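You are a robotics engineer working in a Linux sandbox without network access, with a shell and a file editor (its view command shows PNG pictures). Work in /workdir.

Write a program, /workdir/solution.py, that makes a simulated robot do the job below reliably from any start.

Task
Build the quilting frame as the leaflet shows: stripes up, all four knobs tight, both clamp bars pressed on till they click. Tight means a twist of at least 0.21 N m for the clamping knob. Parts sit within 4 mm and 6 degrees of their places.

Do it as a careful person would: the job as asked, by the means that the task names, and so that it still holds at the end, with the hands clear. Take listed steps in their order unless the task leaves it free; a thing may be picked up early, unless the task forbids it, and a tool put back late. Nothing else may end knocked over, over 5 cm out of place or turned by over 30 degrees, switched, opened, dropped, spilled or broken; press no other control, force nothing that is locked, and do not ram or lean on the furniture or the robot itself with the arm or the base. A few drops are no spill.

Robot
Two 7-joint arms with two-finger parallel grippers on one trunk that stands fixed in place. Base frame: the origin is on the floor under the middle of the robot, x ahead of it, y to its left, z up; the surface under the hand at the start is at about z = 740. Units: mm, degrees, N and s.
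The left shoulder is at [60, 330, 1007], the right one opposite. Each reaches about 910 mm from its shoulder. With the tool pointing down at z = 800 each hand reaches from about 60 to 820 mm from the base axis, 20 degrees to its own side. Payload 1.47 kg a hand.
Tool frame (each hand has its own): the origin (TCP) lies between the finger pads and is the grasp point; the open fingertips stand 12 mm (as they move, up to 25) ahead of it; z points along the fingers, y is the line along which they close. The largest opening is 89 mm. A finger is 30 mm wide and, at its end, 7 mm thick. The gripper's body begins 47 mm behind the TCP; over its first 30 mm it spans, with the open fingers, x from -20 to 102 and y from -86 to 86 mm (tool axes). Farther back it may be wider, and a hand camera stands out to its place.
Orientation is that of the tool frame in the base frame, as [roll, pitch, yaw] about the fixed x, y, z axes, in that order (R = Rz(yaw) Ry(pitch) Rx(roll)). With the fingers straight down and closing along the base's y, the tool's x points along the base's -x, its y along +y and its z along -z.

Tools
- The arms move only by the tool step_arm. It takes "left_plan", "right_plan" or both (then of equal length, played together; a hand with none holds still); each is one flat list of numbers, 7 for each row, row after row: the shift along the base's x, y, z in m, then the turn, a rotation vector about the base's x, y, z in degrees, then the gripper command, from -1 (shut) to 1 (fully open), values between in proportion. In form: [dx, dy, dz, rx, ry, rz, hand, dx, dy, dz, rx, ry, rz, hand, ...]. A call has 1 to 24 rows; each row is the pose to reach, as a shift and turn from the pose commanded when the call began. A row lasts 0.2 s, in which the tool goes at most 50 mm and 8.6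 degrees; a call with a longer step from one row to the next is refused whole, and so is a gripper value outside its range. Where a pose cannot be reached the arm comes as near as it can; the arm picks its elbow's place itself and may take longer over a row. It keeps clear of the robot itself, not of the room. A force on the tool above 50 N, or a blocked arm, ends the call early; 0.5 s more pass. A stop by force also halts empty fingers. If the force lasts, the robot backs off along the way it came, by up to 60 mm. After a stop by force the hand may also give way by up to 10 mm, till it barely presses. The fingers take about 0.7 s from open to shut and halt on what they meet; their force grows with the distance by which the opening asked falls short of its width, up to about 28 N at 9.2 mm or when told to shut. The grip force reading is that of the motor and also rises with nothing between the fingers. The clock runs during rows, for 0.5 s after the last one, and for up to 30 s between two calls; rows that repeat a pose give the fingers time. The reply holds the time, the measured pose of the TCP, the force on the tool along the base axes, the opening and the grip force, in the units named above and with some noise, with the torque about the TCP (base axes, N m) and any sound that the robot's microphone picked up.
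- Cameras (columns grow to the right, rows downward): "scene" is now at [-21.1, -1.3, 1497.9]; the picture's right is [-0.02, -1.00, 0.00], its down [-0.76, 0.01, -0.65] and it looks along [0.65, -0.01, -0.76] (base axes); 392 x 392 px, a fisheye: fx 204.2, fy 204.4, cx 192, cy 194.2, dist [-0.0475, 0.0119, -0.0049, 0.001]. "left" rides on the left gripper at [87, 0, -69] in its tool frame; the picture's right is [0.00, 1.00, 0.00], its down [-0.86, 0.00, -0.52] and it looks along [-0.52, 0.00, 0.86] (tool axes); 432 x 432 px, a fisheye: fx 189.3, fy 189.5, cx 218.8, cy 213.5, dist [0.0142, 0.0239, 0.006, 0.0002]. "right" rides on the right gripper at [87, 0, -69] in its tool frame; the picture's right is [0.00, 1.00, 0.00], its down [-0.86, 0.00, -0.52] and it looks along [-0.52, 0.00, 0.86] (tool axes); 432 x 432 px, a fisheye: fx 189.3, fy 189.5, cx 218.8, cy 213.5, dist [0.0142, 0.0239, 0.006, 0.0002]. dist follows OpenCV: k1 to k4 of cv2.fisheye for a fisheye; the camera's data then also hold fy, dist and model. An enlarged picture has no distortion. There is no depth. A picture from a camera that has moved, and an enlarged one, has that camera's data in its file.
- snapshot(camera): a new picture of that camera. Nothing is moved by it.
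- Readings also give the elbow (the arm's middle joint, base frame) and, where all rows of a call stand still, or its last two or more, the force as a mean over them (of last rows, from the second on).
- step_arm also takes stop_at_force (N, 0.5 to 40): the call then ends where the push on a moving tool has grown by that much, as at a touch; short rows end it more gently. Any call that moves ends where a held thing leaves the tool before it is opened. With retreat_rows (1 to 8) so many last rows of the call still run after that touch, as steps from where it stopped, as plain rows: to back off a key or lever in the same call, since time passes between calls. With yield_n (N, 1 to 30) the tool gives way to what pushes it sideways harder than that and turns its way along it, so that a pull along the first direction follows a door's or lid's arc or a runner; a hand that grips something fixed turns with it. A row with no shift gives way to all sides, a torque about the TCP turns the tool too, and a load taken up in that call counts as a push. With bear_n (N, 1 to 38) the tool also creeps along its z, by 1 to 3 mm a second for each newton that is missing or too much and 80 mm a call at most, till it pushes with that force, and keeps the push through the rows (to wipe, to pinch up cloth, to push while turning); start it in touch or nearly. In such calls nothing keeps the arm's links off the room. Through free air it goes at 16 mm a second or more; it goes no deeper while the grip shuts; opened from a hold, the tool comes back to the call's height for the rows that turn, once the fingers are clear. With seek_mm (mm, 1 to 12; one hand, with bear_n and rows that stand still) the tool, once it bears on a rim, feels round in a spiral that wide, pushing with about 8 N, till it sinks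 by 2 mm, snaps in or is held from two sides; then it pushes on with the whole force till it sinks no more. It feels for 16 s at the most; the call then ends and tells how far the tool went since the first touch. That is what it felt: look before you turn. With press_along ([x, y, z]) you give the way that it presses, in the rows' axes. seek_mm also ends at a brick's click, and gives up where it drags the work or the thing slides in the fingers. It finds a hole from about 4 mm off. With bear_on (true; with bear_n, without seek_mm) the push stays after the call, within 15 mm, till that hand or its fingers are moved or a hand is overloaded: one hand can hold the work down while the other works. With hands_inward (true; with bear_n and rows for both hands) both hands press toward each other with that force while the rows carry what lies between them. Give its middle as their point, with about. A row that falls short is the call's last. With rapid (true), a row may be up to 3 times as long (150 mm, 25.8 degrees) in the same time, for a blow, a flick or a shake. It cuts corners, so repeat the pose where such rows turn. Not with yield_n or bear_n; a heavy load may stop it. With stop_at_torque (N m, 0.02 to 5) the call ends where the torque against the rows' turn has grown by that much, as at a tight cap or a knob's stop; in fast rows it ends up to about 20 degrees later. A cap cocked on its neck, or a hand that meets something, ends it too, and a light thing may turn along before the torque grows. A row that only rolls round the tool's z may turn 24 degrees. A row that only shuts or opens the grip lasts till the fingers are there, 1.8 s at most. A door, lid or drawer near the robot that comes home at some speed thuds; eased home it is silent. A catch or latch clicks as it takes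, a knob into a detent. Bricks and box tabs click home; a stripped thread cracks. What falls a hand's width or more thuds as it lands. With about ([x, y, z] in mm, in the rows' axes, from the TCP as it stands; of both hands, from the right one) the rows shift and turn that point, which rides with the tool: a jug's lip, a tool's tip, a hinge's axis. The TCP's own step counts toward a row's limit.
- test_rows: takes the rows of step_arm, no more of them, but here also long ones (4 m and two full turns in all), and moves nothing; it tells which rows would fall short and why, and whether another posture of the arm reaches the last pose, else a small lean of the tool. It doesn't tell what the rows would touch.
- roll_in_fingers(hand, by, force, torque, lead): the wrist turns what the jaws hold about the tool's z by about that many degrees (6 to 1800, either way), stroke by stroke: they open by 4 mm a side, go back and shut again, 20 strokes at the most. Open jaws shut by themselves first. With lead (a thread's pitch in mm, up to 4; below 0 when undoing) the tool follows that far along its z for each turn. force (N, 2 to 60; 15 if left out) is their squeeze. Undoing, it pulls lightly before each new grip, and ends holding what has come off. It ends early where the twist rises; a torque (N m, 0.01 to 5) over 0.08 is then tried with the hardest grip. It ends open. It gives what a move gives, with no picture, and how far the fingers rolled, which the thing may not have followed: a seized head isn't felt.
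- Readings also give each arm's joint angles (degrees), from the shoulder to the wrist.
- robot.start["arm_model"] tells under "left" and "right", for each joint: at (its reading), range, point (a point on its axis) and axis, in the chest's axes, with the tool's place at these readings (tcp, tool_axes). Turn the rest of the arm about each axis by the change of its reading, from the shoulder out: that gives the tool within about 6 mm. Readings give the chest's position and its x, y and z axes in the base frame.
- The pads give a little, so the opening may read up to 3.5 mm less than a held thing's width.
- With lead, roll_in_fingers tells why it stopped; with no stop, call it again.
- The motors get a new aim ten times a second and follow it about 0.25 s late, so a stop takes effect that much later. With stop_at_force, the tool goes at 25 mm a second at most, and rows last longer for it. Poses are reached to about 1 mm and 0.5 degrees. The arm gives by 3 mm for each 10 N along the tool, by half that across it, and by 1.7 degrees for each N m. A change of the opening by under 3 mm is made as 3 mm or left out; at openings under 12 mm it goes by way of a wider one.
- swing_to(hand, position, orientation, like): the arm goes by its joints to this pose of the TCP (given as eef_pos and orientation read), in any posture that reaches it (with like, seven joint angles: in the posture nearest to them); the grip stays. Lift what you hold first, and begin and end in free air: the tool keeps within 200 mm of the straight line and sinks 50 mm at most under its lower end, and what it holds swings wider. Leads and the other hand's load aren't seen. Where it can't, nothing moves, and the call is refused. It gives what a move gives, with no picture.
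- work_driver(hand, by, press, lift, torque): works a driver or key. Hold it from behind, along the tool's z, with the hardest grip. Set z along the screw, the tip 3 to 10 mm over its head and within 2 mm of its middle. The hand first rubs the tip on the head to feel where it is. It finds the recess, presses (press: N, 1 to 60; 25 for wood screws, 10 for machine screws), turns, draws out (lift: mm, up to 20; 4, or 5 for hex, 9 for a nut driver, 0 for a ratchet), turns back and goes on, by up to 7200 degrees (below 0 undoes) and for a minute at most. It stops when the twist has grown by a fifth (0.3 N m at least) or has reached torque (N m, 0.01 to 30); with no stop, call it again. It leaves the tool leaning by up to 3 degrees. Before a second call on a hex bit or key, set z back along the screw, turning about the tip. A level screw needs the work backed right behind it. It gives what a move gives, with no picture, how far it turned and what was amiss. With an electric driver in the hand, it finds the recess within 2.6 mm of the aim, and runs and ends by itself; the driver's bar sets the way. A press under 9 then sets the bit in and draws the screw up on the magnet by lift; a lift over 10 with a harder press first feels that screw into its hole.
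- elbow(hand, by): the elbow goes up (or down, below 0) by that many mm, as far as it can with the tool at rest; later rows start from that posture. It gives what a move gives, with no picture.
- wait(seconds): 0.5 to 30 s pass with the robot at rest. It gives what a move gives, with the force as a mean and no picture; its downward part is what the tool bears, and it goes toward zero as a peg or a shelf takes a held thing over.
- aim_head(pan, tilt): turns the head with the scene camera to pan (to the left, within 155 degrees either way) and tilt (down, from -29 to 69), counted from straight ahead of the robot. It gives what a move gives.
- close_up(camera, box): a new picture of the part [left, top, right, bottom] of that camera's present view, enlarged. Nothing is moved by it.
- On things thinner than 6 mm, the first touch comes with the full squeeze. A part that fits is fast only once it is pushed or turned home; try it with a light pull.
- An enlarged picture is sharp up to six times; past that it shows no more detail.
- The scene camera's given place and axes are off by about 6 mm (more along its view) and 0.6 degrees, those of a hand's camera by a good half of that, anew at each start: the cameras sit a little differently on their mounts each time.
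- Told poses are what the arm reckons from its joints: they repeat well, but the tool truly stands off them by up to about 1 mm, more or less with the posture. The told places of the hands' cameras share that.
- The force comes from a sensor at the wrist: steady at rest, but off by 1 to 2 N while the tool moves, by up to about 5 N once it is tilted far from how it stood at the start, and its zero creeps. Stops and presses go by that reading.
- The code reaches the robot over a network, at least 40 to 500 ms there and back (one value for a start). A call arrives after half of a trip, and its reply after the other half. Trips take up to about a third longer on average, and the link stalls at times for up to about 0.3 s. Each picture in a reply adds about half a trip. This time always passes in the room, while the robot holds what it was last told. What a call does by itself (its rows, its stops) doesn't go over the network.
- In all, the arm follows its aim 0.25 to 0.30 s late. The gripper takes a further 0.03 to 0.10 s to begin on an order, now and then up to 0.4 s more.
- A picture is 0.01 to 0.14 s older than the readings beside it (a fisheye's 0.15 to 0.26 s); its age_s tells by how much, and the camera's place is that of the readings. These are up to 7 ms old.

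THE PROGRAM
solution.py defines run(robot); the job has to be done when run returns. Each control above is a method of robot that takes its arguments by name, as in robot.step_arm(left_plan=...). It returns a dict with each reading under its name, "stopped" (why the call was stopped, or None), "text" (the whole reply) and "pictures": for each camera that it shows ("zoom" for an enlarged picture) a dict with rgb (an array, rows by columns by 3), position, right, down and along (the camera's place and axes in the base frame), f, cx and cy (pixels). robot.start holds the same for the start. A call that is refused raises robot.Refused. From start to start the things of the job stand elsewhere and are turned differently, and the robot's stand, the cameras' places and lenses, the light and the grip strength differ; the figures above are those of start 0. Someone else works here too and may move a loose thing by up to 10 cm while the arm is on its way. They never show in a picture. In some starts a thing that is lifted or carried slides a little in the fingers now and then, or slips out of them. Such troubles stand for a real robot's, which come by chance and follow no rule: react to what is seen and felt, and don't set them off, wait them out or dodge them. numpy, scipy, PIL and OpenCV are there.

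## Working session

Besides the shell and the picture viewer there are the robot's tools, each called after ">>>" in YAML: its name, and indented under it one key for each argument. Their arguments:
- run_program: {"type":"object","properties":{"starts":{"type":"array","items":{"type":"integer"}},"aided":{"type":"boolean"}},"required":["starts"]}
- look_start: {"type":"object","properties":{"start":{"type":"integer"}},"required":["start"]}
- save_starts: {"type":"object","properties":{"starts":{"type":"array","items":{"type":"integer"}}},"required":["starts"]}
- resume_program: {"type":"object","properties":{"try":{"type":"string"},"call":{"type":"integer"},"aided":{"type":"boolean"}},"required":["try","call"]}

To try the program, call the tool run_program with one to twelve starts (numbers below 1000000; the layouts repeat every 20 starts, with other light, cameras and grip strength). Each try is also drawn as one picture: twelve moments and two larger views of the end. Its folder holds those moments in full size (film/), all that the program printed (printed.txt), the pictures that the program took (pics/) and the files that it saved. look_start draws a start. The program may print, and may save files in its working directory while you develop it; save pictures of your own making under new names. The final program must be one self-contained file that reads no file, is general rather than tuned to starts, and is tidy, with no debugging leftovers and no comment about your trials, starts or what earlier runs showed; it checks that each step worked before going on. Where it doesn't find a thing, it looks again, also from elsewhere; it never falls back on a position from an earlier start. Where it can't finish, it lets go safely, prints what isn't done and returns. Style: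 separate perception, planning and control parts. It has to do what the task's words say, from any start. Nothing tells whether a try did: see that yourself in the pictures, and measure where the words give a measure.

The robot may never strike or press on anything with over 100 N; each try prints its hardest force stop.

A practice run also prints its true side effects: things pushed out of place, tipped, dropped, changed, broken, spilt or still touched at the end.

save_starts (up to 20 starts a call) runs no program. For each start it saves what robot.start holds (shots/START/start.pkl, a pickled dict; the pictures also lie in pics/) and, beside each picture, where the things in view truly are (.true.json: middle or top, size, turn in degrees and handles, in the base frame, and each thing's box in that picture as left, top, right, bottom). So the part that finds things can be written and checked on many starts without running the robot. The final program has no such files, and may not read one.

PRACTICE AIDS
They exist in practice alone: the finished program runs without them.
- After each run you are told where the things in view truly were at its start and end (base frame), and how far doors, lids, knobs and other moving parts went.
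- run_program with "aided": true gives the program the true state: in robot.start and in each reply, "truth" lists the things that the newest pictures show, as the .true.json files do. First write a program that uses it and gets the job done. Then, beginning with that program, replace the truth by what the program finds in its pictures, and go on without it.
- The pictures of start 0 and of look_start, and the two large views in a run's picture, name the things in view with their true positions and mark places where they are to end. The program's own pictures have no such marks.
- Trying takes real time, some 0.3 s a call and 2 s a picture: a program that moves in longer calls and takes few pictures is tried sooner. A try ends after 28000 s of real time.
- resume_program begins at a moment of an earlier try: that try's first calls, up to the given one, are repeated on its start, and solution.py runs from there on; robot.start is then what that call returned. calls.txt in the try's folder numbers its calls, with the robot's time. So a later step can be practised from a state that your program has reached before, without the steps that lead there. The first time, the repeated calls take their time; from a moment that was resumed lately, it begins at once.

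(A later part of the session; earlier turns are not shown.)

```bash
cd /workdir; cat src/c_planning.py
```

```text
# ======================================================================================
# Planning: the frame, free room, grasps and ways
# ======================================================================================

SIDES = {"left": 1, "right": -1}
DOWN = turn(Y, 180)                 # the tool pointing down, its camera toward the robot
WRIST_RANGE = 160.0                 # how far the last joint is turned either way
HALF_TABLE = 590.0                  # the hands stay this near to the middle of the mat
LOOKING_OPENING = 50.0


@dataclass(eq=False)
class Slot:
    """The place of one part, in the base's own axes."""
    kind: Kind
    seat: np.ndarray
    entry: float        # how far above its seat the part first meets its guide
    stop: float         # how far above its seat it comes to rest before it is screwed or pressed home
    guide: Shape        # what it goes into or onto
    filled: bool = False
    fast: bool = False  # its part has been screwed tight or has clicked

    @property
    def shape(self):
        return self.kind.shape.at(self.seat)

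    def lies_on(self, other):
        mine, theirs = self.shape.points[:, :2], other.shape.points[:, :2]
        shared = np.minimum(mine.max(0), theirs.max(0)) - np.maximum(mine.min(0), theirs.min(0))
        return self.seat[2, 3] > other.seat[2, 3] and (shared > 0).all()


def frame_slots():
    """All places, in the order of the leaflet."""
    def legs(xs, ys):
        return union(LEG.shape.at(shift(x, y, 49)) for x in xs for y in ys)

    xs, ys, lengthwise = (-72, 72), (-115, 115), turn(Z, 90)
    rails = {x: shift(x, 0, 88) @ lengthwise for x in xs}
    return ([Slot(LEG, shift(x, y, 49), 16, 0, BASE.shape) for x in xs for y in ys]
            + [Slot(SHORT_RAIL, shift(0, y, 76), 34, 0, legs(xs, [y])) for y in ys]
            + [Slot(LONG_RAIL, rails[x], 22, 0, legs([x], ys)) for x in xs]
            + [Slot(KNOB, shift(x, y, 102.5), 10, 7.5, legs([x], [y])) for x in xs for y in ys]
            + [Slot(BAR, shift(0, 0, 12) @ rails[x], 8, 2, LONG_RAIL.shape.at(rails[x])) for x in xs])


class Scene:
    """What is known of the table: the frame so far, the loose parts and the things around them."""

    def __init__(self, base):
        self.base, self.mat = base, Thing(MAT, placed(base.pose, [*base.position[:2], MAT_TOP]))
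        self.slots, self.loose, self.props = frame_slots(), [], []

    def seat(self, slot):
        return self.base.pose @ slot.seat

    def open_slots(self, kind):
        return [slot for slot in self.slots if slot.kind is kind and not slot.filled]

    def frame(self):
        """The base with the parts fitted so far, in its own axes."""
        return BASE.shape + union(slot.shape for slot in self.slots if slot.filled)

    def topmost(self):
        """The filled slots that no other fitted part lies on."""
        filled = [slot for slot in self.slots if slot.filled]
        return [slot for slot in filled if not any(other.lies_on(slot) for other in filled)]

    def things(self, but=None):
        fitted = [Thing(slot.kind, self.seat(slot)) for slot in self.slots if slot.filled]
        return [thing for thing in [self.base] + fitted + self.props + self.loose if thing is not but]

    def rise(self, slot, pose):
        """How far the highest end of a part is above its seat in the slot."""
        local = inverse(self.seat(slot)) @ pose
        ends = slot.kind.shape.points * [1, 1, 0]
        return carry(local, ends)[:, 2].max() if slot.kind is not KNOB else local[2, 3]

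    def slot_around(self, part):
        """The open slot that a part has already entered, if any."""
        for slot in self.open_slots(part.kind):
            offset = part.position - self.seat(slot)[:3, 3]
            askew = abs(part.pose[:3, 0] @ self.seat(slot)[:3, 1]) if part.kind.symmetry == 180 else 0
            if length(offset[:2]) < 4 and offset[2] < slot.entry and tilt(part.pose) < 10 and askew < 0.05:
                return slot
        return None


def cloud(points, margin):
    """Points, each with the room that it needs."""
    return np.c_[points, np.broadcast_to(margin, len(points))]


@lru_cache(maxsize=None)
def hand_cloud(opening, closed):
    """The hand as it closes from one opening to another; the fingertips may come nearest to things."""
    points = hand_shape(opening).points + (fingertip(closed) - fingertip(opening)) * Z
    return cloud(points, np.interp(fingertip(closed) - points[:, 2], [0, 6, 40, 80], [0.8, 2.5, 4, 7]))


class Room:
    """What the hand and its load have to keep clear of."""

    def __init__(self, scene, but=None):
        shapes = [thing.shape for thing in scene.things(but) + [scene.mat]]
        self.solids = [shape.solids for shape in shapes]
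        self.low, self.high = (np.array([end(shape.points, 0) for shape in shapes]) for end in (np.min, np.max))
        self.middle = scene.mat.position[1]

    def clear(self, pose, body, spare=0.0):
        points, margin = carry(pose, body[:, :3]), body[:, 3] + spare
        if (points[:, 2] - margin).min() < TABLE_TOP or abs(points[:, 1] - self.middle).max() > HALF_TABLE:
            return False
        most = margin.max()
        near = (self.low < points.max(0) + most).all(1) & (self.high > points.min(0) - most).all(1)
        for index in np.flatnonzero(near):
            close = np.flatnonzero(points[:, 2] < self.high[index, 2] + most)
            close = close[((points[close] > self.low[index] - most) & (points[close] < self.high[index] + most)).all(1)]
            if any((depth(planes, points[close]) < margin[close]).any() for planes in self.solids[index]):
                return False
        return True

    def open_to(self, pose, body):
        """Whether the hand fits at a pose and can come to it from above."""
        return self.clear(pose, body) and all(self.clear(raised(backed(pose, 25), up), body) for up in (0, 35, 70))


def raised(pose, mm):
    return shift(0, 0, mm) @ pose


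def backed(tool, mm):
    return tool @ shift(0, 0, -mm)


def lean(tool):
    return angle_between(tool[:3, 2], -Z)


def tool_pose(position, yaw, leaning=(0, 0, 0)):
    return motion(np.r_[position, leaning]) @ turn(Z, yaw) @ DOWN


def coordinates(tool):
    """A tool pose as position, lean from straight down (a rotation vector) and yaw."""
    leaning = turn_onto(-Z, tool[:3, 2])
    return np.r_[tool[:3, 3], step_of(leaning)[3:], heading(-(leaning.T @ tool)[:3, 0])]


def line(start, end, mm=45.0):
    """Tool poses from one set of coordinates to another, one for each row, easing off at both ends."""
    change = end - start
    count = int(np.ceil(max(length(change[:3]) / mm, (length(change[3:6]) + abs(change[6])) / 8) - 1e-3))
    shares = np.r_[np.arange(0.5, count), count, count] / count if count else []
    return [tool_pose(point[:3], point[6], point[3:6]) for point in start + np.outer(shares, change)]


def straight(start, goal, mm=45.0):
    first, last = coordinates(start), coordinates(goal)
    last[6] = first[6] + wrap(last[6] - first[6])
    return line(first, last, mm)


def posture(side, tools):
    """About how far the wrist is from the shoulder, and the last joint's angle, at a tool pose (or poses)."""
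    axis = tools[..., :3, 2]
    flange = tools[..., :3, 3] - 247 * axis - [60, 330 * SIDES[side], 1007]
    forearm = unit(flange * [1, 1, 0]) - 0.3 * Z
    outward = unit(forearm - axis * (forearm * axis).sum(-1, keepdims=True))
    angle = np.arctan2((outward * tools[..., :3, 1]).sum(-1), (outward * tools[..., :3, 0]).sum(-1))
    return length(flange - 76 * outward), SIDES[side] * np.degrees(angle)


def strain(side, tool):
    """How awkward a tool pose is for an arm; infinite out of reach."""
    stretch = posture(side, raised(tool, 40))[0]
    return np.inf if stretch > 640 else (lean(tool) / 20) ** 2 + max(stretch - 560, 220 - stretch, 0) / 25


def wrist_cost(side, tool, wanted=0.0):
    angle = posture(side, tool)[1]
    return abs(angle - wanted) / 150 + max(abs(angle) - WRIST_RANGE + 15, 0) / 5


def wrist_angles(side, wrist, path):
    """The last joint's angle along a path that begins with it at about the given one."""
    angles = np.unwrap(posture(side, np.array(path))[1], period=360)
    return angles + 360 * np.round((wrist - angles[0]) / 360)


def routes(side, wrist, start, goal, body, room):
    """Ways up, across and down at the lowest clear height; the one that suits the wrist best comes first."""
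    def at(point, height):
        return np.r_[point[:2], height, point[3:]]

    def cost(end):
        angles = wrist_angles(side, wrist, [start] + line(first, end))
        return abs(end[6] - first[6]) + 20 * max(abs(angles[-1]) - WRIST_RANGE, 0)

    first, last = coordinates(start), coordinates(goal)
    ends = [np.r_[last[:6], first[6] + wrap(last[6] - first[6]) + full] for full in (0, -360, 360)]
    for last in sorted(ends, key=cost)[:2]:
        for height in max(first[2], last[2]) + np.arange(0, 260, 20):
            across = line(at(first, height), at(last, height))
            if all(room.clear(pose, body, 12) for pose in across):
                yield line(first, at(first, height)) + across + line(at(last, height), last)
                break


def parking_poses(scene, side):
    """Poses beside the mat where an arm is out of the other's way; the best first."""
    sign = SIDES[side]
    aside = min(sign * scene.mat.position[1] + 470, 600)
    return [tool_pose([x, sign * (aside - inward), 1060], sign * yaw)
            for inward, x, yaw in itertools.product((0, 50), (330, 400), (90, 50, 130))]


def home(side):
    """A tool pose high in front of an arm, and the arm's plain posture there."""
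    place = np.array([400, SIDES[side] * 220, 1080])
    return tool_pose(place, outward_yaw(side, place)), [18, -20, 0, 115, 0, 85, 0]


def camera_at(position, yaw, leaning=(0, 0, 0)):
    """The tool pose that puts the hand's camera at a position."""
    return tool_pose(position, yaw, leaning) @ shift(*-CAMERA)


def outward_yaw(side, position):
    """The yaw at which the wrist is in the middle of its range."""
    return heading(position - [60, 330 * SIDES[side], 0]) + 180


def look_pairs(scene, side, part, yaw):
    """Pairs of tool poses, side by side above a part, from which the camera sees it; the best first."""
    room, body = Room(scene), hand_cloud(LOOKING_OPENING, LOOKING_OPENING)
    points, others = part.shape.skin[:, 0], solids_of(scene.things(part))
    height = max(part.position[2] + 130, points[:, 2].max() + 90)

    def pose_and_cost(extra, aside):
        for up in range(0, 160, 20):
            tool = tool_pose([*part.position[:2], height + up], yaw + extra) @ shift(0, aside, 0)
            if room.clear(tool, body, 14):
                hidden = blocked(carry(tool, CAMERA), points, others, -1).mean()
                return tool, strain(side, tool) + wrist_cost(side, tool) + 10 * hidden + up / 50
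        return None, np.inf

    pairs = []
    for extra, dislike in ((0, 0), (180, 3), (90, 5), (-90, 5)):
        options = [pose_and_cost(extra, aside) for aside in (-100, -50, 0, 50, 100)]
        pairs += [(dislike + abs(index - 1) + first[1] + second[1], [first[0], second[0]])
                  for index, (first, second) in enumerate(zip(options, options[2:]))]
    return [pair for cost, pair in sorted(pairs, key=lambda pair: pair[0]) if cost < np.inf]


@dataclass
class Grasp:
    cost: float
    tool: np.ndarray
    width: int
    opening: int

    @property
    def body(self):
        return hand_cloud(self.opening, self.width)


def closing_lines(part):
    """Directions along which the fingers can close on a part, each with a cost."""
    axes = part.pose[:3, :3].T
    if part.kind is KNOB:
        upright = abs(axes[2, 2]) > 0.985
        across = [turn(Z, yaw)[:3, 0] for yaw in range(0, 180, 15)] if upright else [axes[2]]
        return [(unit(np.cross(direction, Z)), 0) for direction in across]
    lines = []
    for axis in axes[list(part.kind.grip_axes)]:
        slant = abs(90 - angle_between(axis, Z))
        lines += [(axis, 0)] * (slant < 50) + [(unit(axis * [1, 1, 0]), slant / 5)] * (3 < slant < 55)
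    return lines


def grasps(side, part):
    """Ways to take a part, the best first; those that leave the tool upright once the part is are liked."""
    found, points = [], part.shape.points
    for closing, cost in closing_lines(part):
        steepest = unit(closing * closing[2] - Z)
        square = angle_between(np.cross(closing, steepest), part.pose[:3, 2]) - 90
        pitches = {0, -15, 15, -30, 30, -45, 45, -55, 55, round(square) * (abs(square) < 25)}
        for pitch, sign in itertools.product(sorted(pitches), (1, -1)):
            tool, axis = np.eye(4), turn(closing, pitch)[:3, :3] @ steepest
            tool[:3, :3] = np.c_[np.cross(sign * closing, axis), sign * closing, axis]
            askew = angle_between(axis, -part.pose[:3, 2])
            for rank, hold in enumerate(carry(part.pose, part.kind.holds)):
                width = int(round(np.ptp(points[length(points - hold) < 19] @ closing)))
                at_hold = backed(placed(tool, hold), fingertip(width))
                price = (cost + rank * (1 + rank / 6) + strain(side, at_hold) + wrist_cost(side, at_hold)
                         + (askew / 20) ** 2 + min(askew, 20) / 5)
                found += [Grasp(price + shallow + narrow, backed(at_hold, -bite), width, width + 2 * gap)
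                          for bite, shallow in ((4.5, 0), (2.5, 1.5), (0.5, 4))
                          for gap, narrow in ((9, 0), (5, 1.2), (3, 6))]
    return sorted((grasp for grasp in found if grasp.cost < np.inf), key=lambda grasp: grasp.cost)


@dataclass
class Release:
    """Where the tool lets a part go: in a slot, or on a spot from which to take it again."""
    cost: float
    tool: np.ndarray
    opening: int
    slot: Slot | None = None


def roomy_opening(room, tool, width):
    """The widest useful opening for which the hand has room at a pose, or None."""
    return next((width + 2 * gap for gap in (9, 5) if room.open_to(tool, hand_cloud(width + 2 * gap, width))), None)


def insertions(scene, room, side, load, width, slot):
    """Ways to put a held part (its pose is in the tool frame) into its slot, the best first."""
    is_knob = load.kind is KNOB
    tools = [scene.seat(slot) @ turn(Z, yaw) @ inverse(load.pose) for yaw in range(0, 360, load.kind.symmetry or 15)]
    if lean(tools[0]) > (10 if is_knob else 22) or length(load.position[:2]) > 56:
        return
    costs = [strain(side, raised(tool, slot.entry)) + wrist_cost(side, tool, SIDES[side] * 145 * is_knob) for tool in tools]
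    for index in np.argsort(costs)[:18:3] if is_knob else np.argsort(costs):
        opening = costs[index] < np.inf and roomy_opening(room, raised(tools[index], 2), width)
        if opening:
            yield Release(costs[index], tools[index], opening, slot)


def free_spots(scene, part):
    """Spots of the mat that both arms reach, well away from other things and near to the part."""
    taken = np.concatenate([thing.shape.points for thing in scene.things(part)])
    distance = KDTree(taken[taken[:, 2] < 900, :2])
    spots = carry(scene.mat.pose, [[x, y, 0] for x in range(-125, 126, 25) for y in range(-375, 376, 25)])
    costs = [max(strain(side, tool_pose(spot + 30 * Z, 0)) for side in SIDES) + length(spot - part.position) / 150
             + max(75 - distance.query(spot[:2])[0], 0) / 5 for spot in spots]
    best = []
    for index in np.argsort(costs):
        if len(best) < 8 and all(length(spots[index] - other) > 60 for other, _ in best):
            best.append((spots[index], costs[index]))
    return best


def trestles(scene, kind):
    """Places where a long part can lie across two fitted rails, with room for a finger under it."""
    if kind is BAR and not scene.open_slots(LONG_RAIL):
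        top = 94 + 12 * (len(scene.open_slots(BAR)) < 2)
        return [scene.base.pose @ shift(0, y, top) for y in (-40, 0, 40)]
    if kind is LONG_RAIL and not scene.open_slots(SHORT_RAIL):
        return [scene.base.pose @ shift(x, 0, 82) @ turn(Z, 90) for x in (-20, 0, 20)]
    return []


def set_downs(scene, room, side, load, width, spots):
    """Ways to lay a held part down, as nearly upright as the hand has room for."""
    kind, body = load.kind, cloud(load.kind.shape.points, 9)
    upright = placed(inverse(load.pose), 0)
    toward = np.cross(upright[:3, 2], -Z) if 1 < lean(upright) < 179 else X
    if kind.symmetry == 180 and lean(upright) > 120:
        toward = X * np.sign(toward[0] or 1)
    for remaining in np.arange(0, lean(upright) + 10, 10):
        attitude = turn(toward, remaining)
        if lean(attitude @ upright) > 80:
            continue
        heights = carry(attitude, body[:, :3])[:, 2]
        places = [(cost, shift(*spot - heights.min() * Z) @ turn(Z, yaw)) for spot, cost in spots for yaw in range(0, 360, 30)]
        places += [(0, trestle @ shift(0, 0, -heights[abs(body[:, 0]) > 60].min()) @ turn(Z, yaw))
                   for trestle in trestles(scene, kind) for yaw in (0, 180)]
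        tools = np.array([place @ attitude @ inverse(load.pose) for _, place in places])
        fits = [(carry(tool, hand_cloud(width + 10, width)[::7, :3])[:, 2].min() > MAT_TOP) for tool in tools[[0, -1]]]
        if not any(fits):
            continue
        costs = [cost + strain(side, tool) + wrist_cost(side, tool) for (cost, _), tool in zip(places, tools)]
        count = 0
        for index in np.argsort(costs):
            tool = raised(tools[index], 1.5)
            opening = costs[index] < np.inf and count < 4 and roomy_opening(room, tool, width)
            if opening and room.clear(raised(tool, 10) @ load.pose, body):
                count += 1
                yield Release(20 + remaining + costs[index], tool, opening)


def releases(scene, room, side, load, width, slot, spots):
    """Ways to get rid of a held part: into the slot if that can be done, else down for a new grip."""
    direct = insertions(scene, room, side, load, width, slot) if slot else ()
    return itertools.chain(direct, set_downs(scene, room, side, load, width, spots))


def plan_moves(scene, side, part, slot, count):
    """Some grasps that the hand has room for, each with a release; the best first."""
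    room, spots, plans, tried = Room(scene, part), free_spots(scene, part), [], set()
    for grasp in grasps(side, part):
        key = tuple(np.round(grasp.tool[:3, :3], 2).ravel())
        if key in tried or not room.open_to(grasp.tool, grasp.body):
            continue
        tried.add(key)
        load = Thing(part.kind, inverse(grasp.tool) @ part.pose)
        options = releases(scene, room, side, load, grasp.width, slot, spots)
        plans += [(grasp, release) for release in itertools.islice(options, 2)]
        if len(tried) >= count:
            break
    return sorted(plans, key=lambda plan: plan[0].cost + plan[1].cost)


def next_task(scene, kind, setbacks):
    """Which arm takes which loose part to which slot, so that the other parts of the kind go well too."""
    def above(position):
        return tool_pose(position + 40 * Z, 0)

    def option(part, slot):
        seat = scene.seat(slot)[:3, 3]
        return min((min(strain(side, above(part.position)), 200) + min(strain(side, above(seat)), 30)
                    + length(seat - part.position) / 100 - SIDES[side] * (seat + part.position)[1] / 1000
                    + 6 * setbacks[part, side], side) for side in SIDES)

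    def urgency(pair):
        part = pair[0]
        return part.position[2] < 830, tilt(part.pose) < 25, option(*pair)

    parts, slots = [part for part in scene.loose if part.kind is kind], scene.open_slots(kind)
    pairings = [list(zip(parts, order)) for order in itertools.permutations(slots)]
    part, slot = min(min(pairings, key=lambda pairs: sum(option(*pair)[0] for pair in pairs)), key=urgency)
    return option(part, slot)[1], part, slot


def squared(hold, kind):
    """A part's pose in the tool frame once the pads have centred it and laid its nearest face flat."""
    if kind.grip_axes:
        axes = hold[:3, list(kind.grip_axes)].T
        axis = axes[abs(axes[:, 1]).argmax()]
        if abs(axis[1]) > 0.93:
            pads = shift(0, 0, 18)
            hold = pads @ turn_onto(axis, Y * np.sign(axis[1])) @ inverse(pads) @ hold
    points = carry(hold, kind.shape.points)
    between = points[(abs(points[:, 0]) < 15) & (points[:, 2] < 25), 1]
    return shift(0, -(between.min() + between.max()) / 2, 0) @ hold if len(between) else hold
```

```bash
cd /workdir; sed -n 1,340p src/d_control.py
```

```text
# ======================================================================================
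# Control: the arms and the job
# ======================================================================================

ROWS_PER_CALL = 24
THREAD_PITCH = 1.25
TIGHT = 0.33                        # N m; the task asks for 0.21, and the reading is noisy
SEATED = 3.5                        # how far above its seat a part may seem to be
SETBACKS_PER_STEP = 12
MOVES_PER_STEP = 16
SURE = 0.7                          # the support from which a fit is believed
AIMS = (0, 0), (0, 0), (1.2, 0), (-1.2, 0), (0, 1), (0, -1), (2.4, 0), (-2.4, 0)    # offsets along the tool's x and y


class Setback(Exception):
    """A step did not go as planned; it can be tried again after a new look."""


class Unreachable(Setback):
    """The arm has no way to a pose, and has not moved."""


class Arm:
    """One arm with its gripper and its camera."""

    def __init__(self, robot, side, readings):
        self.robot, self.side, self.readings = robot, side, readings
        self.lens = robot.start["pictures"][side]
        self.mount, self.correction = inverse(self.pose) @ camera_pose(self.lens), np.eye(4)
        self.cast = colour_cast(self.lens["rgb"])
        self.aim = self.pose            # the pose that the arm is told, from which it strays a little at random
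        self.asked = self.opening       # the opening that the gripper is told
        self.load = None                # the part in the fingers, its pose in the tool frame
        self.clicked = False

    def reading(self, name):
        return np.array(self.readings[f"{self.side}_{name}"], float)

    @property
    def pose(self):
        pose = shift(*self.reading("eef_pos"))
        pose[:3, :3] = Rotation.from_euler("xyz", self.reading("orientation"), degrees=True).as_matrix()
        return pose

    @property
    def opening(self):
        return float(self.reading("opening"))

    @property
    def wrist(self):
        return self.reading("joint angles")[-1]

    @property
    def contorted(self):
        """Whether the elbow has drifted far from its plain place above the arm."""
        return abs(self.reading("joint angles")[[2, 4]]).max() > 35

    @property
    def twist(self):
        """The torque that resists a clockwise turn of the tool."""
        return -self.reading("wrist_torque") @ self.pose[:3, 2]

    @property
    def holds_something(self):
        return self.asked == 0 and self.opening > 6

    @property
    def body(self):
        opening = round(max(self.asked, self.opening))
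        return np.concatenate([hand_cloud(opening, opening), cloud((self.load.shape if self.load else NOTHING).points, 3)])

    def rows(self, origin, path):
        rows = [np.r_[(pose - origin)[:3, 3] / 1000, step_of(pose @ inverse(origin))[3:],
                      min(2 * self.asked / WIDE_OPEN - 1, 1)] for pose in path]
        return {f"{self.side}_plan": np.ravel(rows).tolist()}

    def reaches(self, path):
        some = [path[index] for index in np.linspace(0, len(path) - 1, min(len(path), ROWS_PER_CALL)).astype(int)]
        try:
            return not some or "every row is in reach" in self.robot.test_rows(**self.rows(self.aim, some))["text"]
        except self.robot.Refused:
            return False

    def follow(self, path, **options):
        """Moves along tool poses, one for each row; tells whether a stop that was asked for ended it."""
        path = [self.aim] + list(path)
        for first in range(0, len(path) - 1, ROWS_PER_CALL):
            reply = self.robot.step_arm(**self.rows(path[first], path[first + 1:][:ROWS_PER_CALL]), **options)
            self.readings.update(reply)
            told = path[min(first + ROWS_PER_CALL, len(path) - 1)]
            stray = step_of(inverse(told) @ self.pose)
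            self.aim = self.pose if reply["stopped"] or length(stray) > 5 else told @ motion(0.25 * stray)
            self.clicked |= any(sound in reply["text"] for sound in ("snap", "click"))
            if self.load and not self.holds_something:
                raise Setback(f"the {self.load.kind.name} has left the fingers")
            if reply["stopped"] and not options:
                raise Setback(reply["stopped"])
            if reply["stopped"]:
                return True
        return False

    def move(self, goal, mm=25.0):
        self.follow(straight(self.aim, goal, mm))

    def swing(self, goal, joint_angles):
        """Goes by the joints to a pose, in the posture nearest to these angles."""
        orientation = Rotation.from_matrix(goal[:3, :3]).as_euler("xyz", degrees=True)
        reply = self.robot.swing_to(hand=self.side, position=goal[:3, 3].tolist(), orientation=orientation.tolist(),
                                    like=joint_angles)
        self.readings.update(reply)
        self.aim = self.pose
        if reply["stopped"]:
            raise Setback(reply["stopped"])

    def feel(self, goal, force):
        """Goes straight to the goal, slowly at the end; tells whether a touch stopped it."""
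        start = self.aim
        way = (start - goal)[:3, 3]
        near = shift(*way * min(10 / max(length(way), 1e-6), 1)) @ goal
        return self.follow(straight(start, near, 5)[:-1] + straight(near, goal, 2), stop_at_force=force)

    def grip(self, opening):
        self.asked = opening
        self.follow([self.aim])

    def let_go(self, opening):
        """Opens the fingers; gives the part that they held, in the base frame."""
        part, self.load = Thing(self.load.kind, self.pose @ self.load.pose, 1.0), None
        self.grip(opening)
        return part

    def roll(self, angle, step=20.0, about=np.eye(4), **options):
        """Turns about the z axis of a pose in the tool frame; clockwise it follows the thread down."""
        start, count = self.aim @ about, int(np.ceil(abs(angle) / step))
        path = [start @ motion([0, 0, max(part, 0) * THREAD_PITCH / 360, 0, 0, part]) @ inverse(about)
                for part in np.linspace(0, angle, count + 1)[1:]]
        return self.follow(path, **options)

    def room_to_roll(self, direction):
        """How far the wrist can turn clockwise (1) or the other way (-1)."""
        return max(WRIST_RANGE + direction * SIDES[self.side] * self.wrist, 0)

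    def in_the_way(self, picture, with_load=True):
        """The solids of the hand that hide a part of a picture."""
        solids = hand_shape(round(self.opening)).solids[:8] + (self.load.shape.solids if self.load and with_load else [])
        return [planes @ self.mount @ inverse(camera_pose(picture)) for planes in solids]

    def snapshot(self):
        picture = self.robot.snapshot(camera=self.side)["pictures"][self.side]
        self.cast = colour_cast(picture["rgb"]) if self.cast is None else self.cast
        return picture

    def overhead(self, picture):
        """A whole picture as a view of the table from straight above."""
        camera = camera_pose(picture) @ self.correction
        return View.overhead(picture, camera, 0 if self.cast is None else self.cast,
                             camera[:3, 3] - 60 * unit(camera[:3, 1] * [1, 1, 0]), self.in_the_way(picture))

    def close_ups(self, points, pad=14, with_load=True, widest=170):
        """Enlarged views of these points."""
        rays = carry(inverse(self.pose @ self.mount @ self.correction), points)
        rays = rays[unit(rays)[:, 2] > 0.57]
        boxes = tiles(fisheye_pixels(self.lens, rays), pad, len(self.lens["rgb"]), widest) if len(rays) else []
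        pictures = [self.robot.close_up(camera=self.side, box=box)["pictures"]["zoom"] for box in boxes]
        return [View(picture["rgb"], 0 if self.cast is None else self.cast, camera_pose(picture) @ self.correction,
                     picture["f"], (picture["cx"], picture["cy"]), length(rays).mean(), self.in_the_way(picture, with_load))
                for picture in pictures]


def table_spots(middle, reach):
    """A grid of places around a point."""
    return np.stack(np.meshgrid(*(np.arange(-half, half, 7.0) for half in reach)), -1).reshape(-1, 2) + middle[:2]


class Job:
    """Builds the frame part by part, with one arm at a time."""

    def __init__(self, robot):
        readings = dict(robot.start)
        self.robot = robot
        self.arms = {side: Arm(robot, side, readings) for side in SIDES}
        self.arm = self.arms["left"]
        self.scene = Scene(Thing(BASE, shift(500, 0, MAT_TOP + 11)))
        self.setbacks = Counter()       # for each part and arm
        self.last_seen = {}             # for each kind, where one went missing
        self.in_doubt = False           # whether the frame is to be looked over before the work goes on

    # ---- the steps of the leaflet ----

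    def build(self):
        """Does the steps in their order, and looks at the result of each before going on."""
        steps = [partial(self.fit_all, PARTS[:count]) for count in range(1, len(PARTS) + 1)]
        return all(self.insist(step) for step in [self.survey] + steps)

    def insist(self, step):
        """Tries a step till it gets through, within a limit on setbacks; tells whether it did."""
        for _ in range(SETBACKS_PER_STEP):
            try:
                step()
                return True
            except (Setback, self.robot.Refused) as setback:
                print(f"Setback: {setback}.")
                self.free_the_hand()
        return False

    def fit_all(self, kinds):
        """Fits the parts of these kinds that are not in their places yet."""
        for _ in range(MOVES_PER_STEP):
            if self.in_doubt:
                self.inspect()
            due = [kind for kind in kinds if self.scene.open_slots(kind)]
            if not due:
                return
            self.advance(due[0])
            self.in_doubt = not self.scene.open_slots(due[0])
        raise Setback("the work makes no headway")

    def advance(self, kind):
        """Brings one part of a kind into its slot, or into a better position for that."""
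        scene = self.scene
        if sum(part.kind is kind for part in scene.loose) < len(scene.open_slots(kind)):
            self.find_missing(kind)
        side, part, slot = next_task(scene, kind, self.setbacks)
        self.setbacks[part, side] += 1
        self.use(side)
        views = self.examine(part)
        if scene.slot_around(part):
            slot = scene.slot_around(part)
        else:
            self.take(part, slot, views)
            part, slot = self.deliver(slot)
        if slot:
            self.secure(part, slot)
            self.confirm(part, slot)

    def inspect(self):
        """Looks the frame over; a part that isn't seen in its place counts as loose again."""
        scene, views = self.scene, []
        unseen = scene.topmost()
        for back, aside, yaw in ((110, 70, 20), (110, -70, -20), (0, 150, 90), (0, -150, -90)) * bool(unseen):
            if self.try_travel(camera_at(carry(scene.base.pose, [0, 0, 260]) + [-back, aside, 0], yaw), LOOKING_OPENING):
                views += self.arm.close_ups(carry(scene.base.pose, scene.frame().points), 10, widest=120)
                if not self.locate_frame(views):
                    raise Setback("the frame is not where it was")
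                unseen = [slot for slot in unseen if not self.sits(views, slot)]
            if not unseen:
                break
        self.in_doubt = False
        for slot in unseen:
            print(f"A fitted {slot.kind.name} is not seen in its place.")
            slot.filled = False
            scene.loose.append(Thing(slot.kind, scene.seat(slot)))

    def finish(self):
        """Leaves both hands empty and clear of the work."""
        self.free_the_hand()
        for side in SIDES:
            try:
                self.park(side)
            except (Setback, self.robot.Refused) as setback:
                print(f"The {side} arm is not parked: {setback}.")

    def free_the_hand(self):
        """After a setback: lays down what the hand holds and backs away from the work."""
        arm, self.in_doubt = self.arm, True
        try:
            if arm.load and arm.holds_something:
                arm.move(raised(arm.pose, 40))
                self.set_down(self.choose_release(None))
                return
        except (Setback, self.robot.Refused):
            pass
        try:
            if arm.load:
                self.last_seen[arm.load.kind] = arm.pose[:3, 3]
                arm.load = None
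            if arm.holds_something:
                arm.feel(raised(arm.pose, MAT_TOP + 25 - arm.pose[2, 3]), 3)
                arm.grip(arm.opening + 12)
            if arm.pose[2, 3] < 950:
                arm.move(raised(backed(arm.pose, 25), 25))
        except (Setback, self.robot.Refused) as setback:
            print(f"The hand could not back away: {setback}.")

    # ---- moving about ----

    def travel(self, goal, opening=None):
        arm = self.arm
        arm.asked = arm.asked if opening is None else opening
        for path in routes(arm.side, arm.wrist, arm.aim, goal, arm.body, Room(self.scene)):
            if arm.reaches(path):
                arm.follow(path)
                return
        raise Unreachable("a pose is out of reach")

    def try_travel(self, goal, opening=None):
        try:
            self.travel(goal, opening)
        except Unreachable:
            return False
        return True

    def use(self, side):
        """Puts one arm to work and parks the other."""
        for other in SIDES.keys() - {side}:
            self.park(other)
        self.arm = self.arms[side]
        self.straighten()

    def park(self, side):
        self.arm, poses = self.arms[side], parking_poses(self.scene, side)
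        if all(length((self.arm.pose - pose)[:3, 3]) > 25 for pose in poses):
            self.straighten()
            if not any(self.try_travel(pose, LOOKING_OPENING) for pose in poses):
                raise Unreachable(f"the {side} arm can't get out of the way")

    def straighten(self):
        """Brings a contorted arm back to its plain posture, high above the work."""
        arm, (goal, joint_angles) = self.arm, home(self.arm.side)
        if arm.contorted and not self.try_travel(goal, LOOKING_OPENING):
            arm.move(raised(arm.pose, max(goal[2, 3] - 60 - arm.pose[2, 3], 0)))
        if arm.contorted:
            arm.swing(goal, joint_angles)

    def can_do(self, stops, room):
        """Whether the arm reaches these poses in turn, coming to each from above."""
        arm, path = self.arm, [self.arm.aim]
        for stop in stops:
            wrist = wrist_angles(arm.side, arm.wrist, path)[-1]
            way = next(routes(arm.side, wrist, path[-1], backed(stop, 30), arm.body, room), None)
            if way is None:
                return False
            path += way + [stop, stop, backed(stop, 30)]
        return arm.reaches(path)

    # ---- looking ----

    def survey(self):
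        """Finds the base, calibrates both cameras on it and then finds everything else."""
```

```bash
cd /workdir; sed -n 341,700p src/d_control.py; cat dev/hook.py
```

```text
        scene, views = self.scene, []
        self.find_base()
        for side in SIDES:
            self.use(side)
            views += self.calibrate_camera()
        scene.mat = find_mat(views) or scene.mat
        spots = table_spots(scene.mat.position + 25 * X, (240, 560))
        for kind in (LONG_RAIL, LEG, SHORT_RAIL, KNOB, BAR):
            lays = kind.lays if kind in (KNOB, BAR) else kind.lays[:1]
            found = search(views, kind, spots, [MAT_TOP - 2], lays, scene.things())
            scene.loose += [part for part in found[:kind.count] if part.score > 0.55]
        rests = search(views, REST, table_spots(scene.mat.position, (155, 430)), [MAT_TOP], REST.lays, scene.things())
        scene.props = [rest for rest in rests[:REST.count] if rest.score > 0.55]
        scene.props.append(find_leaflet(views, scene.mat, scene.things()))

    def find_base(self):
        """Finds the base in wide views; where they don't show it, the hands move for the next look."""
        scene, views = self.scene, [arm.overhead(arm.snapshot()) for arm in self.arms.values()]
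        found = search(views, BASE, table_spots(np.array([500, 0]), (250, 450)), [MAT_TOP], BASE.lays, [])
        if not found or found[0].score < 0.45:
            for side, sign in SIDES.items():
                self.arm = self.arms[side]
                self.travel(tool_pose([RANDOM.uniform(330, 480), sign * RANDOM.uniform(130, 280), 1080], 0))
            raise Setback("the base is not in view")
        scene.base.pose = placed(levelled(found[0].pose), [*found[0].position[:2], MAT_TOP + 11])
        scene.mat.pose = placed(scene.base.pose, [*scene.base.position[:2], MAT_TOP])

    def calibrate_camera(self):
        """Looks at the base from several sides to learn how the camera sits; gives wide views of this side."""
        arm, base, sign = self.arm, self.scene.base, SIDES[self.arm.side]
        close, wide, arm.correction = [], [], np.eye(4)
        for back, aside, height, yaw, roll in ((150, 130, 1040, 10, 0), (60, 10, 1040, 40, 0), (30, 170, 1010, 40, 30),
                                               (10, 40, 1040, 200, 0), (40, 250, 1040, 80, 0)):
            place = np.r_[base.position[:2] + [-back, sign * aside], height]
            if self.try_travel(camera_at(place, sign * yaw, -sign * roll * X), WIDE_OPEN):
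                wide += [arm.snapshot()] if aside > 100 and not roll else []
                close += arm.close_ups(base.shape.points, 10, widest=400) if aside < 200 else []
        result = calibrate(close, base)
        if result is None:
            raise Setback("the views of the base don't agree")
        arm.correction, base.pose = result
        return [arm.overhead(picture) for picture in wide]

    def search_around(self, middle, kind, floors):
        """Candidates for a thing, from a wide view above a place."""
        poses = {side: camera_at([*middle[:2], 1060], outward_yaw(side, middle) + RANDOM.uniform(-130, 130)) for side in SIDES}
        if not self.arm.load:
            self.use(min(SIDES, key=lambda side: strain(side, poses[side]) - SIDES[side] * middle[1] / 500))
        if not self.try_travel(poses[self.arm.side]):
            return []
        known = self.scene.things() if kind is not BASE else self.scene.props
        view = self.arm.overhead(self.arm.snapshot())
        return [thing for thing in search([view], kind, table_spots(middle, (220, 220)), floors, kind.lays, known)[:3]
                if thing.score > 0.4]

    def find_missing(self, kind):
        """Looks for a part around the place where it was last, and then all over the table."""
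        scene = self.scene
        places = [scene.base.position + [x, y, 0] for y in (0, 200, -200, 380, -380) for x in (-130, 30)]
        last = self.last_seen.get(kind, scene.base.position)
        for middle in [last] + sorted(places, key=lambda place: length(place - last)):
            above_frame = length(middle[:2] - scene.base.position[:2]) < 300
            floors = [MAT_TOP - 2] + [MAT_TOP + 22, MAT_TOP + 100][:above_frame * (1 + (kind is not LEG))]
            for part in self.search_around(middle, kind, floors):
                scene.loose.append(part)
                try:
                    self.examine(part)
                    self.last_seen[kind] = part.position
                    return
                except Setback:
                    scene.loose = [other for other in scene.loose if other is not part]
        raise Setback(f"a {kind.name} is nowhere in view")

    def examine(self, part):
        """Measures a loose part and its neighbours in close views from two places; gives the views."""
        arm, scene = self.arm, self.scene
        options = grasps(arm.side, part)
        yaw = coordinates(options[0].tool)[6] if options else outward_yaw(arm.side, part.position)
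        pairs = look_pairs(scene, arm.side, part, yaw)
        for pair in pairs[min(sum(self.setbacks[part, side] for side in SIDES) // 3, len(pairs) // 2):][:4]:
            views = []
            for tool in sorted(pair, key=lambda tool: length((tool - arm.pose)[:3, 3])):
                if self.try_travel(tool, LOOKING_OPENING):
                    views.append(arm.close_ups(part.shape.points, 24))
            if len(views) == 2:
                break
        else:
            raise Unreachable(f"the hand can't get above a {part.kind.name}")
        views, others = views[0] + views[1], solids_of(scene.things(part))
        found = pin_down(views, part, 8, others)
        if found.score < SURE:
            self.lose(part)
        part.pose = fit_resting(views, found, others)
        return views

    def lose(self, part):
        self.scene.loose.remove(part)
        self.last_seen[part.kind] = part.position
        raise Setback(f"a {part.kind.name} is not where it was")

    def watch_load(self):
        """Measures how the part sits in the fingers."""
        arm = self.arm
        views = arm.close_ups(carry(arm.pose, arm.load.shape.points), with_load=False)
        pose, score = fit_held(views, arm.pose, arm.load, solids_of(self.scene.things()))
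        if score < 0.5:
            raise Setback(f"the {arm.load.kind.name} can't be made out in the fingers")
        arm.load.pose = pose

    def locate_frame(self, views, others=()):
        """Follows the frame where close views show it, and looks for it where they don't."""
        scene = self.scene
        pose, score = fit_frame(views, scene.frame(), scene.base.pose, 4, others)
        if score < 0.55:
            for base in self.search_around(scene.base.position, BASE, [MAT_TOP])[:1]:
                yaw = wrap(2 * heading((inverse(scene.base.pose) @ base.pose)[:3, 0])) / 2
                scene.base.pose = placed(scene.base.pose @ turn(Z, yaw), [*base.position[:2], scene.base.position[2]])
            return False
        scene.base.pose = pose
        return True

    # ---- handling ----

    def take(self, part, slot, views):
        """Picks a part up, in a way that suits its slot."""
        arm, scene = self.arm, self.scene
        room = Room(scene, part)
        plans = (plan for count in (4, 16) for plan in plan_moves(scene, arm.side, part, slot, count)[:count])
        grasp = next((grasp for grasp, release in plans if self.can_do([grasp.tool, release.tool], room)), None)
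        if grasp is None:
            raise Unreachable(f"the hand has no way to take a {part.kind.name}")
        hold = inverse(grasp.tool) @ part.pose
        points = carry(hold, part.kind.shape.points)
        clearing = fingertip(grasp.width) - points[abs(points[:, 0]) < 30, 2].min() + 12
        self.travel(backed(grasp.tool, clearing), grasp.opening)

        last_views, others = arm.close_ups(part.shape.points), solids_of(scene.things(part))
        check = refine(last_views, part.kind.shape, part.pose, spreads(1, 1), others)
        if support(last_views, part.kind.shape, check, others)[0] < 0.55:
            self.lose(part)
        before, part.pose = part.pose, fit_resting(views + last_views, part, others)
        tool = shift(*carry(part.pose @ inverse(before), grasp.tool[:3, 3]) - grasp.tool[:3, 3]) @ grasp.tool
        if arm.feel(tool, 4):
            if length((arm.pose - tool)[:3, 3]) > 3:
                raise Setback(f"the fingers touched something on the way to a {part.kind.name}")
            arm.move(backed(arm.pose, 1.5))
        arm.grip(0)
        if not 0.5 * grasp.width < arm.opening < grasp.width + 5:
            arm.grip(grasp.opening)
            raise Setback(f"the fingers did not close on the {part.kind.name}")
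        scene.loose.remove(part)
        arm.load, arm.clicked = Thing(part.kind, squared(inverse(arm.pose) @ part.pose, part.kind)), False
        arm.move(raised(arm.pose, 30), 10)
        self.watch_load()

    def choose_release(self, slot):
        arm, scene = self.arm, self.scene
        room, spots = Room(scene), free_spots(scene, Thing(arm.load.kind, arm.pose @ arm.load.pose))
        options = releases(scene, room, arm.side, arm.load, round(arm.opening), slot, spots)
        for release in itertools.islice(options, 24):
            if self.can_do([release.tool], room):
                return release
        raise Unreachable(f"there is no place for the {arm.load.kind.name}")

    def deliver(self, slot):
        """Lets the held part go in its slot, else on a free spot; gives the part, and the slot if it is there."""
        for aim in AIMS:
            release = self.choose_release(slot)
            if release.slot is None:
                return self.set_down(release), None
            if self.insert(release, aim):
                return self.put(release), slot
        return self.set_down(self.choose_release(None)), None

    def put(self, release):
        part = self.arm.let_go(release.opening)
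        self.scene.loose.append(part)
        return part

    def set_down(self, release):
        arm = self.arm
        self.travel(raised(release.tool, 16))
        self.watch_load()
        arm.feel(raised(release.tool, -2), 2.5)
        part = self.put(release)
        arm.move(backed(arm.pose, 35), 12)
        return part

    def sight_seat(self, slot, tool):
        """The slot's seat, measured from beside the tool pose above it; None where the frame had to be searched for."""
        arm, scene = self.arm, self.scene
        room, above = Room(scene), raised(tool, slot.entry + 22)
        places = [raised(above @ shift(0, aside, 0), up) for aside in (-50, 50) for up in (0, 40, 80)]
        places = sorted((pose for pose in places if room.clear(pose, arm.body, 8)),
                        key=lambda pose: pose[2, 3] / 10 + posture(arm.side, pose)[0] / 50)
        if not any(self.try_travel(pose) for pose in places):
            raise Unreachable(f"the place of the {slot.kind.name} can't be looked at")
        views = arm.close_ups(carry(scene.seat(slot), slot.kind.shape.points), 30)
        if not self.locate_frame(views):
            return None
        guide, seat = slot.guide.at(inverse(slot.seat)), scene.seat(slot)
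        others = [planes @ inverse(scene.base.pose) for planes in scene.frame().solids]
        seat = refine(views, guide, seat, np.array([0.5, 0.5, 0.3, 0, 0, 0.2]), others)
        if support(views, guide, seat, others)[0] < 0.3:
            raise Setback(f"the place of the {slot.kind.name} does not look right")
        return seat

    def insert(self, release, aim):
        """Lowers the held part into its slot; tells whether it went in."""
        arm, slot, scene = self.arm, release.slot, self.scene
        spin, planned = inverse(scene.seat(slot)) @ release.tool @ arm.load.pose, arm.load.pose
        slot.fast = False
        seat = self.sight_seat(slot, release.tool)
        self.watch_load()
        if seat is None or displacement(slot.kind.shape, planned, arm.load.pose) > 5:
            return False
        tool = seat @ spin @ inverse(arm.load.pose) @ shift(*aim, 0)
        above = raised(tool, slot.entry + 6)
        self.travel(above)
        depth_to_enter = max(slot.entry - 5, slot.stop)
        arm.feel(raised(tool, depth_to_enter if depth_to_enter > slot.stop + 3 else slot.stop - 3), 4)
        self.watch_load()
        if scene.rise(slot, arm.pose @ arm.load.pose) > (slot.entry + depth_to_enter) / 2 + 0.4:
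            arm.move(raised(arm.pose, 16), 8)
            return False
        if slot.kind is KNOB:
            arm.roll(arm.room_to_roll(1), 8, arm.load.pose @ DOWN, stop_at_torque=0.2)
        elif depth_to_enter > slot.stop + 3:
            arm.feel(raised(arm.pose, -1 - scene.rise(slot, arm.pose @ arm.load.pose)), 6)
        return True

    def secure(self, part, slot):
        """Brings a part that has entered its slot home."""
        if slot.fast and self.scene.rise(slot, part.pose) < SEATED:
            return
        if part.kind is KNOB:
            self.screw_down(part, slot)
        elif part.kind is BAR:
            self.press_down(part, slot, 36, (0, -50, 50))
        elif self.scene.rise(slot, part.pose) > SEATED:
            self.press_down(part, slot, 12, (0,))
        slot.fast = part.kind in (KNOB, BAR)

    def screw_down(self, knob, slot):
        """Turns a knob on its stud, stroke by stroke, till it is tight."""
        arm, seat = self.arm, self.scene.seat(slot)
        place = np.r_[knob.position[:2], seat[2, 3] + fingertip(30) - 2.5]
        if length(arm.pose[:3, 3] - place) > 20:
            self.travel(tool_pose(place + 40 * Z, outward_yaw(arm.side, place)), 44)
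        for _ in range(12):
            arm.move(tool_pose(place, coordinates(arm.aim)[6]), 10)
            arm.roll(-arm.room_to_roll(-1), 23)
            slack = arm.twist
            arm.grip(0)
            if not 26 < arm.opening < 34:
                arm.grip(44)
                raise Setback("the fingers did not close on the knob")
            firm = 0
            if arm.roll(arm.room_to_roll(1), stop_at_torque=0.15):
                for _ in range(min(20, int(arm.room_to_roll(1) / 4))):
                    arm.roll(4)
                    firm = firm + 1 if arm.twist - slack > TIGHT else 0
                    if firm == 2:
                        break
            arm.grip(44)
            if firm == 2:
                knob.pose = placed(knob.pose, [*place[:2], seat[2, 3]])
                return
        raise Setback("the knob does not get tight")

    def press_down(self, part, slot, force, offsets):
        """Presses on a part with the closed fingertips, at one place after another till it clicks."""
        arm, seat = self.arm, self.scene.seat(slot)
        top = part.kind.shape.points[:, 2].max() + self.scene.rise(slot, part.pose) + fingertip(0)
        yaw = min((heading(seat[:3, 0]) + half for half in (0, 180)),
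                  key=lambda yaw: abs(wrap(yaw - coordinates(arm.pose)[6])))
        for offset in offsets:
            tool = tool_pose(carry(seat, [offset, 0, top]), yaw)
            arm.move(raised(arm.pose, max(tool[2, 3] + 12 - arm.pose[2, 3], 0)))
            self.travel(raised(tool, 12), 0)
            if not arm.feel(raised(tool, -8), 4):
                raise Setback(f"the fingertips did not meet the {part.kind.name}")
            arm.follow([arm.aim] * 12, bear_n=force)
            arm.aim = arm.pose
            arm.move(raised(tool, 12))
            if arm.clicked:
                break
        if part.kind is BAR and not arm.clicked:
            raise Setback("the clamp bar does not click")
        part.pose = raised(part.pose, -self.scene.rise(slot, part.pose))

    def confirm(self, part, slot):
        """Looks whether a part sits in its slot, from above it and if need be from beside it."""
        arm, scene, views = self.arm, self.scene, []
        arm.move(raised(arm.pose, max(part.shape.points[:, 2].max() + 55 - arm.pose[2, 3], 0)))
        if arm.asked == 0:
            arm.grip(LOOKING_OPENING)
        above = arm.aim
        for aside in (0, 60, -60):
            if aside == 0 or self.try_travel(raised(above, 25) @ shift(0, aside, 0)):
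                views += arm.close_ups(part.shape.points, 20)
                if self.locate_frame(views, slot.kind.shape.at(scene.seat(slot)).solids) and self.sits(views, slot):
                    scene.loose.remove(part)
                    slot.filled = True
                    return
        raise Setback(f"the {part.kind.name} does not sit in its place")

    def sits(self, views, slot):
        """Whether the views show a part seated in the slot."""
        scene = self.scene
        rest = BASE.shape + union(other.shape for other in scene.slots if other.filled and other is not slot)
        spread, others = np.array([0.6, 0.6, 3, 1, 1, 0.5]), rest.at(scene.base.pose).solids
        pose, score = best_fit(views, slot.kind.shape, [scene.seat(slot)] * 2, spread, others)
        return score > 0.55 and scene.rise(slot, pose) < SEATED


def run(robot):
    job = Job(robot)
    try:
        job.build()
    finally:
        job.finish()
    undone = Counter(slot.kind.name for slot in job.scene.slots if not slot.filled)
    print("Not done: " + ", ".join(f"{count} x {name}" for name, count in undone.items()) if undone
          else "The quilting frame is built.")


# ---- practice only ----
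import pickle, time, traceback
np.set_printoptions(precision=1, suppress=True, linewidth=200)
_T = open('trace.txt', 'w', buffering=1); _REC = []; _S = {'t': 0, 'truth': [], 'n': 0}
_NAMES = {'frame base': BASE, 'frame leg': LEG, 'short rail': SHORT_RAIL, 'striped long rail': LONG_RAIL, 'clamping knob': KNOB, 'clamp bar': BAR}
def _log(*a): print(f"#{_S['n']} t{_S['t']:.0f}", *a, file=_T)
def _vs(kind, pose):
    c = carry(pose, kind.shape.points); c = (c.min(0) + c.max(0)) / 2
    T = [t for t in _S['truth'] if _NAMES.get(t['name']) is kind]
    s = f"{kind.name} at {c} tilt {tilt(pose):.1f}"
    if not T: return s
    t = min(T, key=lambda t: length(c - t['centre']))
    return s + f" err {c - t['centre']} truetilt {t['tilt']}"
class _Proxy:
    def __init__(s, r): s.r = r; s.start = r.start; s.Refused = r.Refused; s.keep('start', {}, r.start)
    def keep(s, name, kw, rep):
        d = dict(rep); d['pictures'] = {k: {a: b for a, b in v.items() if a != 'rgb'} for k, v in (rep.get('pictures') or {}).items()}
        _REC.append((name, kw, d)); _S['t'] = rep.get('time_s', _S['t'])
        if rep.get('truth'): _S['truth'] = rep['truth']
    def __getattr__(s, name):
        def f(**kw):
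            _S['n'] += 1
            try: rep = getattr(s.r, name)(**kw)
            except s.r.Refused as e: _REC.append((name, kw, str(e))); _log('REFUSED', name, e); raise
            s.keep(name, kw, rep)
            extra = [l for l in rep['text'].split('\n') if l and not l.startswith(('time_s', 'left_', 'right_', 'chest', 'head', 'every row', 'truth', 'picture', 'left joints', 'right joints'))]
            if name == 'step_arm' and (extra or len(kw) > 1):
                d = 'left' if 'left_plan' in kw else 'right'
                _log('   ', {k: v for k, v in kw.items() if 'plan' not in k}, rep[d + '_eef_pos'], 'F', rep[d + '_ft_force'], 'T', rep[d + '_wrist_torque'], 'op', rep[d + '_opening'], ' | '.join(extra)[:150].replace('the force on the tool changed by as much as was asked', 'FORCE').replace("; the commanded pose now lies on the row's line, as far along as the tool got", ''))
            if name == 'test_rows' and extra: _log('    test:', ' | '.join(extra)[:220])
            return rep
        return f
def _wrap(owner, name, show):
    g = globals(); old = getattr(owner, name) if owner else g[name]
    def new(*a, **k):
        t0 = time.process_time(); r = old(*a, **k)
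        try: _log(name, show(r, *a, **k), f'({time.process_time() - t0:.0f}s)' if time.process_time() - t0 > 3 and not owner else '')
        except Exception as e: _log(name, 'hook error', repr(e))
        return r
    setattr(owner, name, new) if owner else g.__setitem__(name, new)
_wrap(None, 'search', lambda r, v, kind, *a: f"{kind.name} " + ' '.join(f'{t.score:.2f}@{t.position}' for t in r[:kind.count + 1]))
_wrap(None, 'calibrate', lambda r, *a: r and step_of(r[0]))
_wrap(None, 'next_task', lambda r, *a: f"===== {r[0]} {r[1].kind.name} {r[1].position} -> {r[2].seat[:2, 3]}")
_wrap(None, 'pin_down', lambda r, *a: f"{r.score:.2f} " + _vs(r.kind, r.pose))
_wrap(None, 'fit_resting', lambda r, v, t, o: _vs(t.kind, r))
_wrap(None, 'fit_held', lambda r, v, tool, load, o: f"{r[1]:.2f} moved {(r[0] - load.pose)[:3, 3]} {step_of(r[0] @ inverse(load.pose))[3:]} " + _vs(load.kind, tool @ r[0]))
_wrap(None, 'fit_frame', lambda r, v, s, p, *a: f"{r[1]:.2f} moved {step_of(inverse(p) @ r[0])[[0, 1, 5]]} " + _vs(BASE, r[0]))
_wrap(Job, 'sight_seat', lambda r, j, slot, t: r is not None and step_of(inverse(j.scene.seat(slot)) @ r))
_wrap(Job, 'choose_release', lambda r, j, s: f"cost {r.cost:.0f} lean {lean(r.tool):.0f} slot {bool(r.slot)} at {r.tool[:3, 3]} open {r.opening}")
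_wrap(Job, 'insert', lambda r, j, rel, aim: f"{r} {aim}")
_wrap(Scene, 'rise', lambda r, *a: f"{r:.1f}")
_wrap(Job, 'sits', lambda r, j, v, slot: f"{r} {slot.kind.name} {slot.seat[:2, 3]} score {_S['fit']:.2f}")
_wrap(Job, 'inspect', lambda r, *a: 'done')
_wrap(Job, 'confirm', lambda r, j, part, slot: '>>> Fitted ' + part.kind.name)
_wrap(Arm, 'swing', lambda r, a, *x: f"{a.reading('joint angles')} at {a.pose[:3, 3]}")
_bf = best_fit
def best_fit(*a, **k):
    r = _bf(*a, **k); _S['fit'] = r[1]; return r
_sup = support
def support(*a, **k):
    r = _sup(*a, **k)
    if traceback.extract_stack(limit=2)[0].name in ('take', 'sight_seat'): _log('support', traceback.extract_stack(limit=2)[0].name, f'{r[0]:.2f}')
    return r
_wrap(Arm, 'grip', lambda r, a, o: f"{o} -> {a.opening} at {a.pose[:3, 3]} lean {lean(a.pose):.0f} j7 {a.wrist}")
_wrap(Arm, 'roll', lambda r, a, ang, *x, **k: f"{ang:.0f} twist {a.twist:.2f} j7 {a.wrist}")
_print = print
def print(*a, **k):
    if k: return _print(*a, **k)
    _log('>>>', *a)
    if not str(a[0]).startswith('Fitted'): _print(f"#{_S['n']}", *a)
_run = run
def run(robot):
    try: _run(_Proxy(robot))
    except Exception: _log(traceback.format_exc()); _print(traceback.format_exc()[-600:])
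    finally: pickle.dump(_REC, open('replies.pkl', 'wb'))
```

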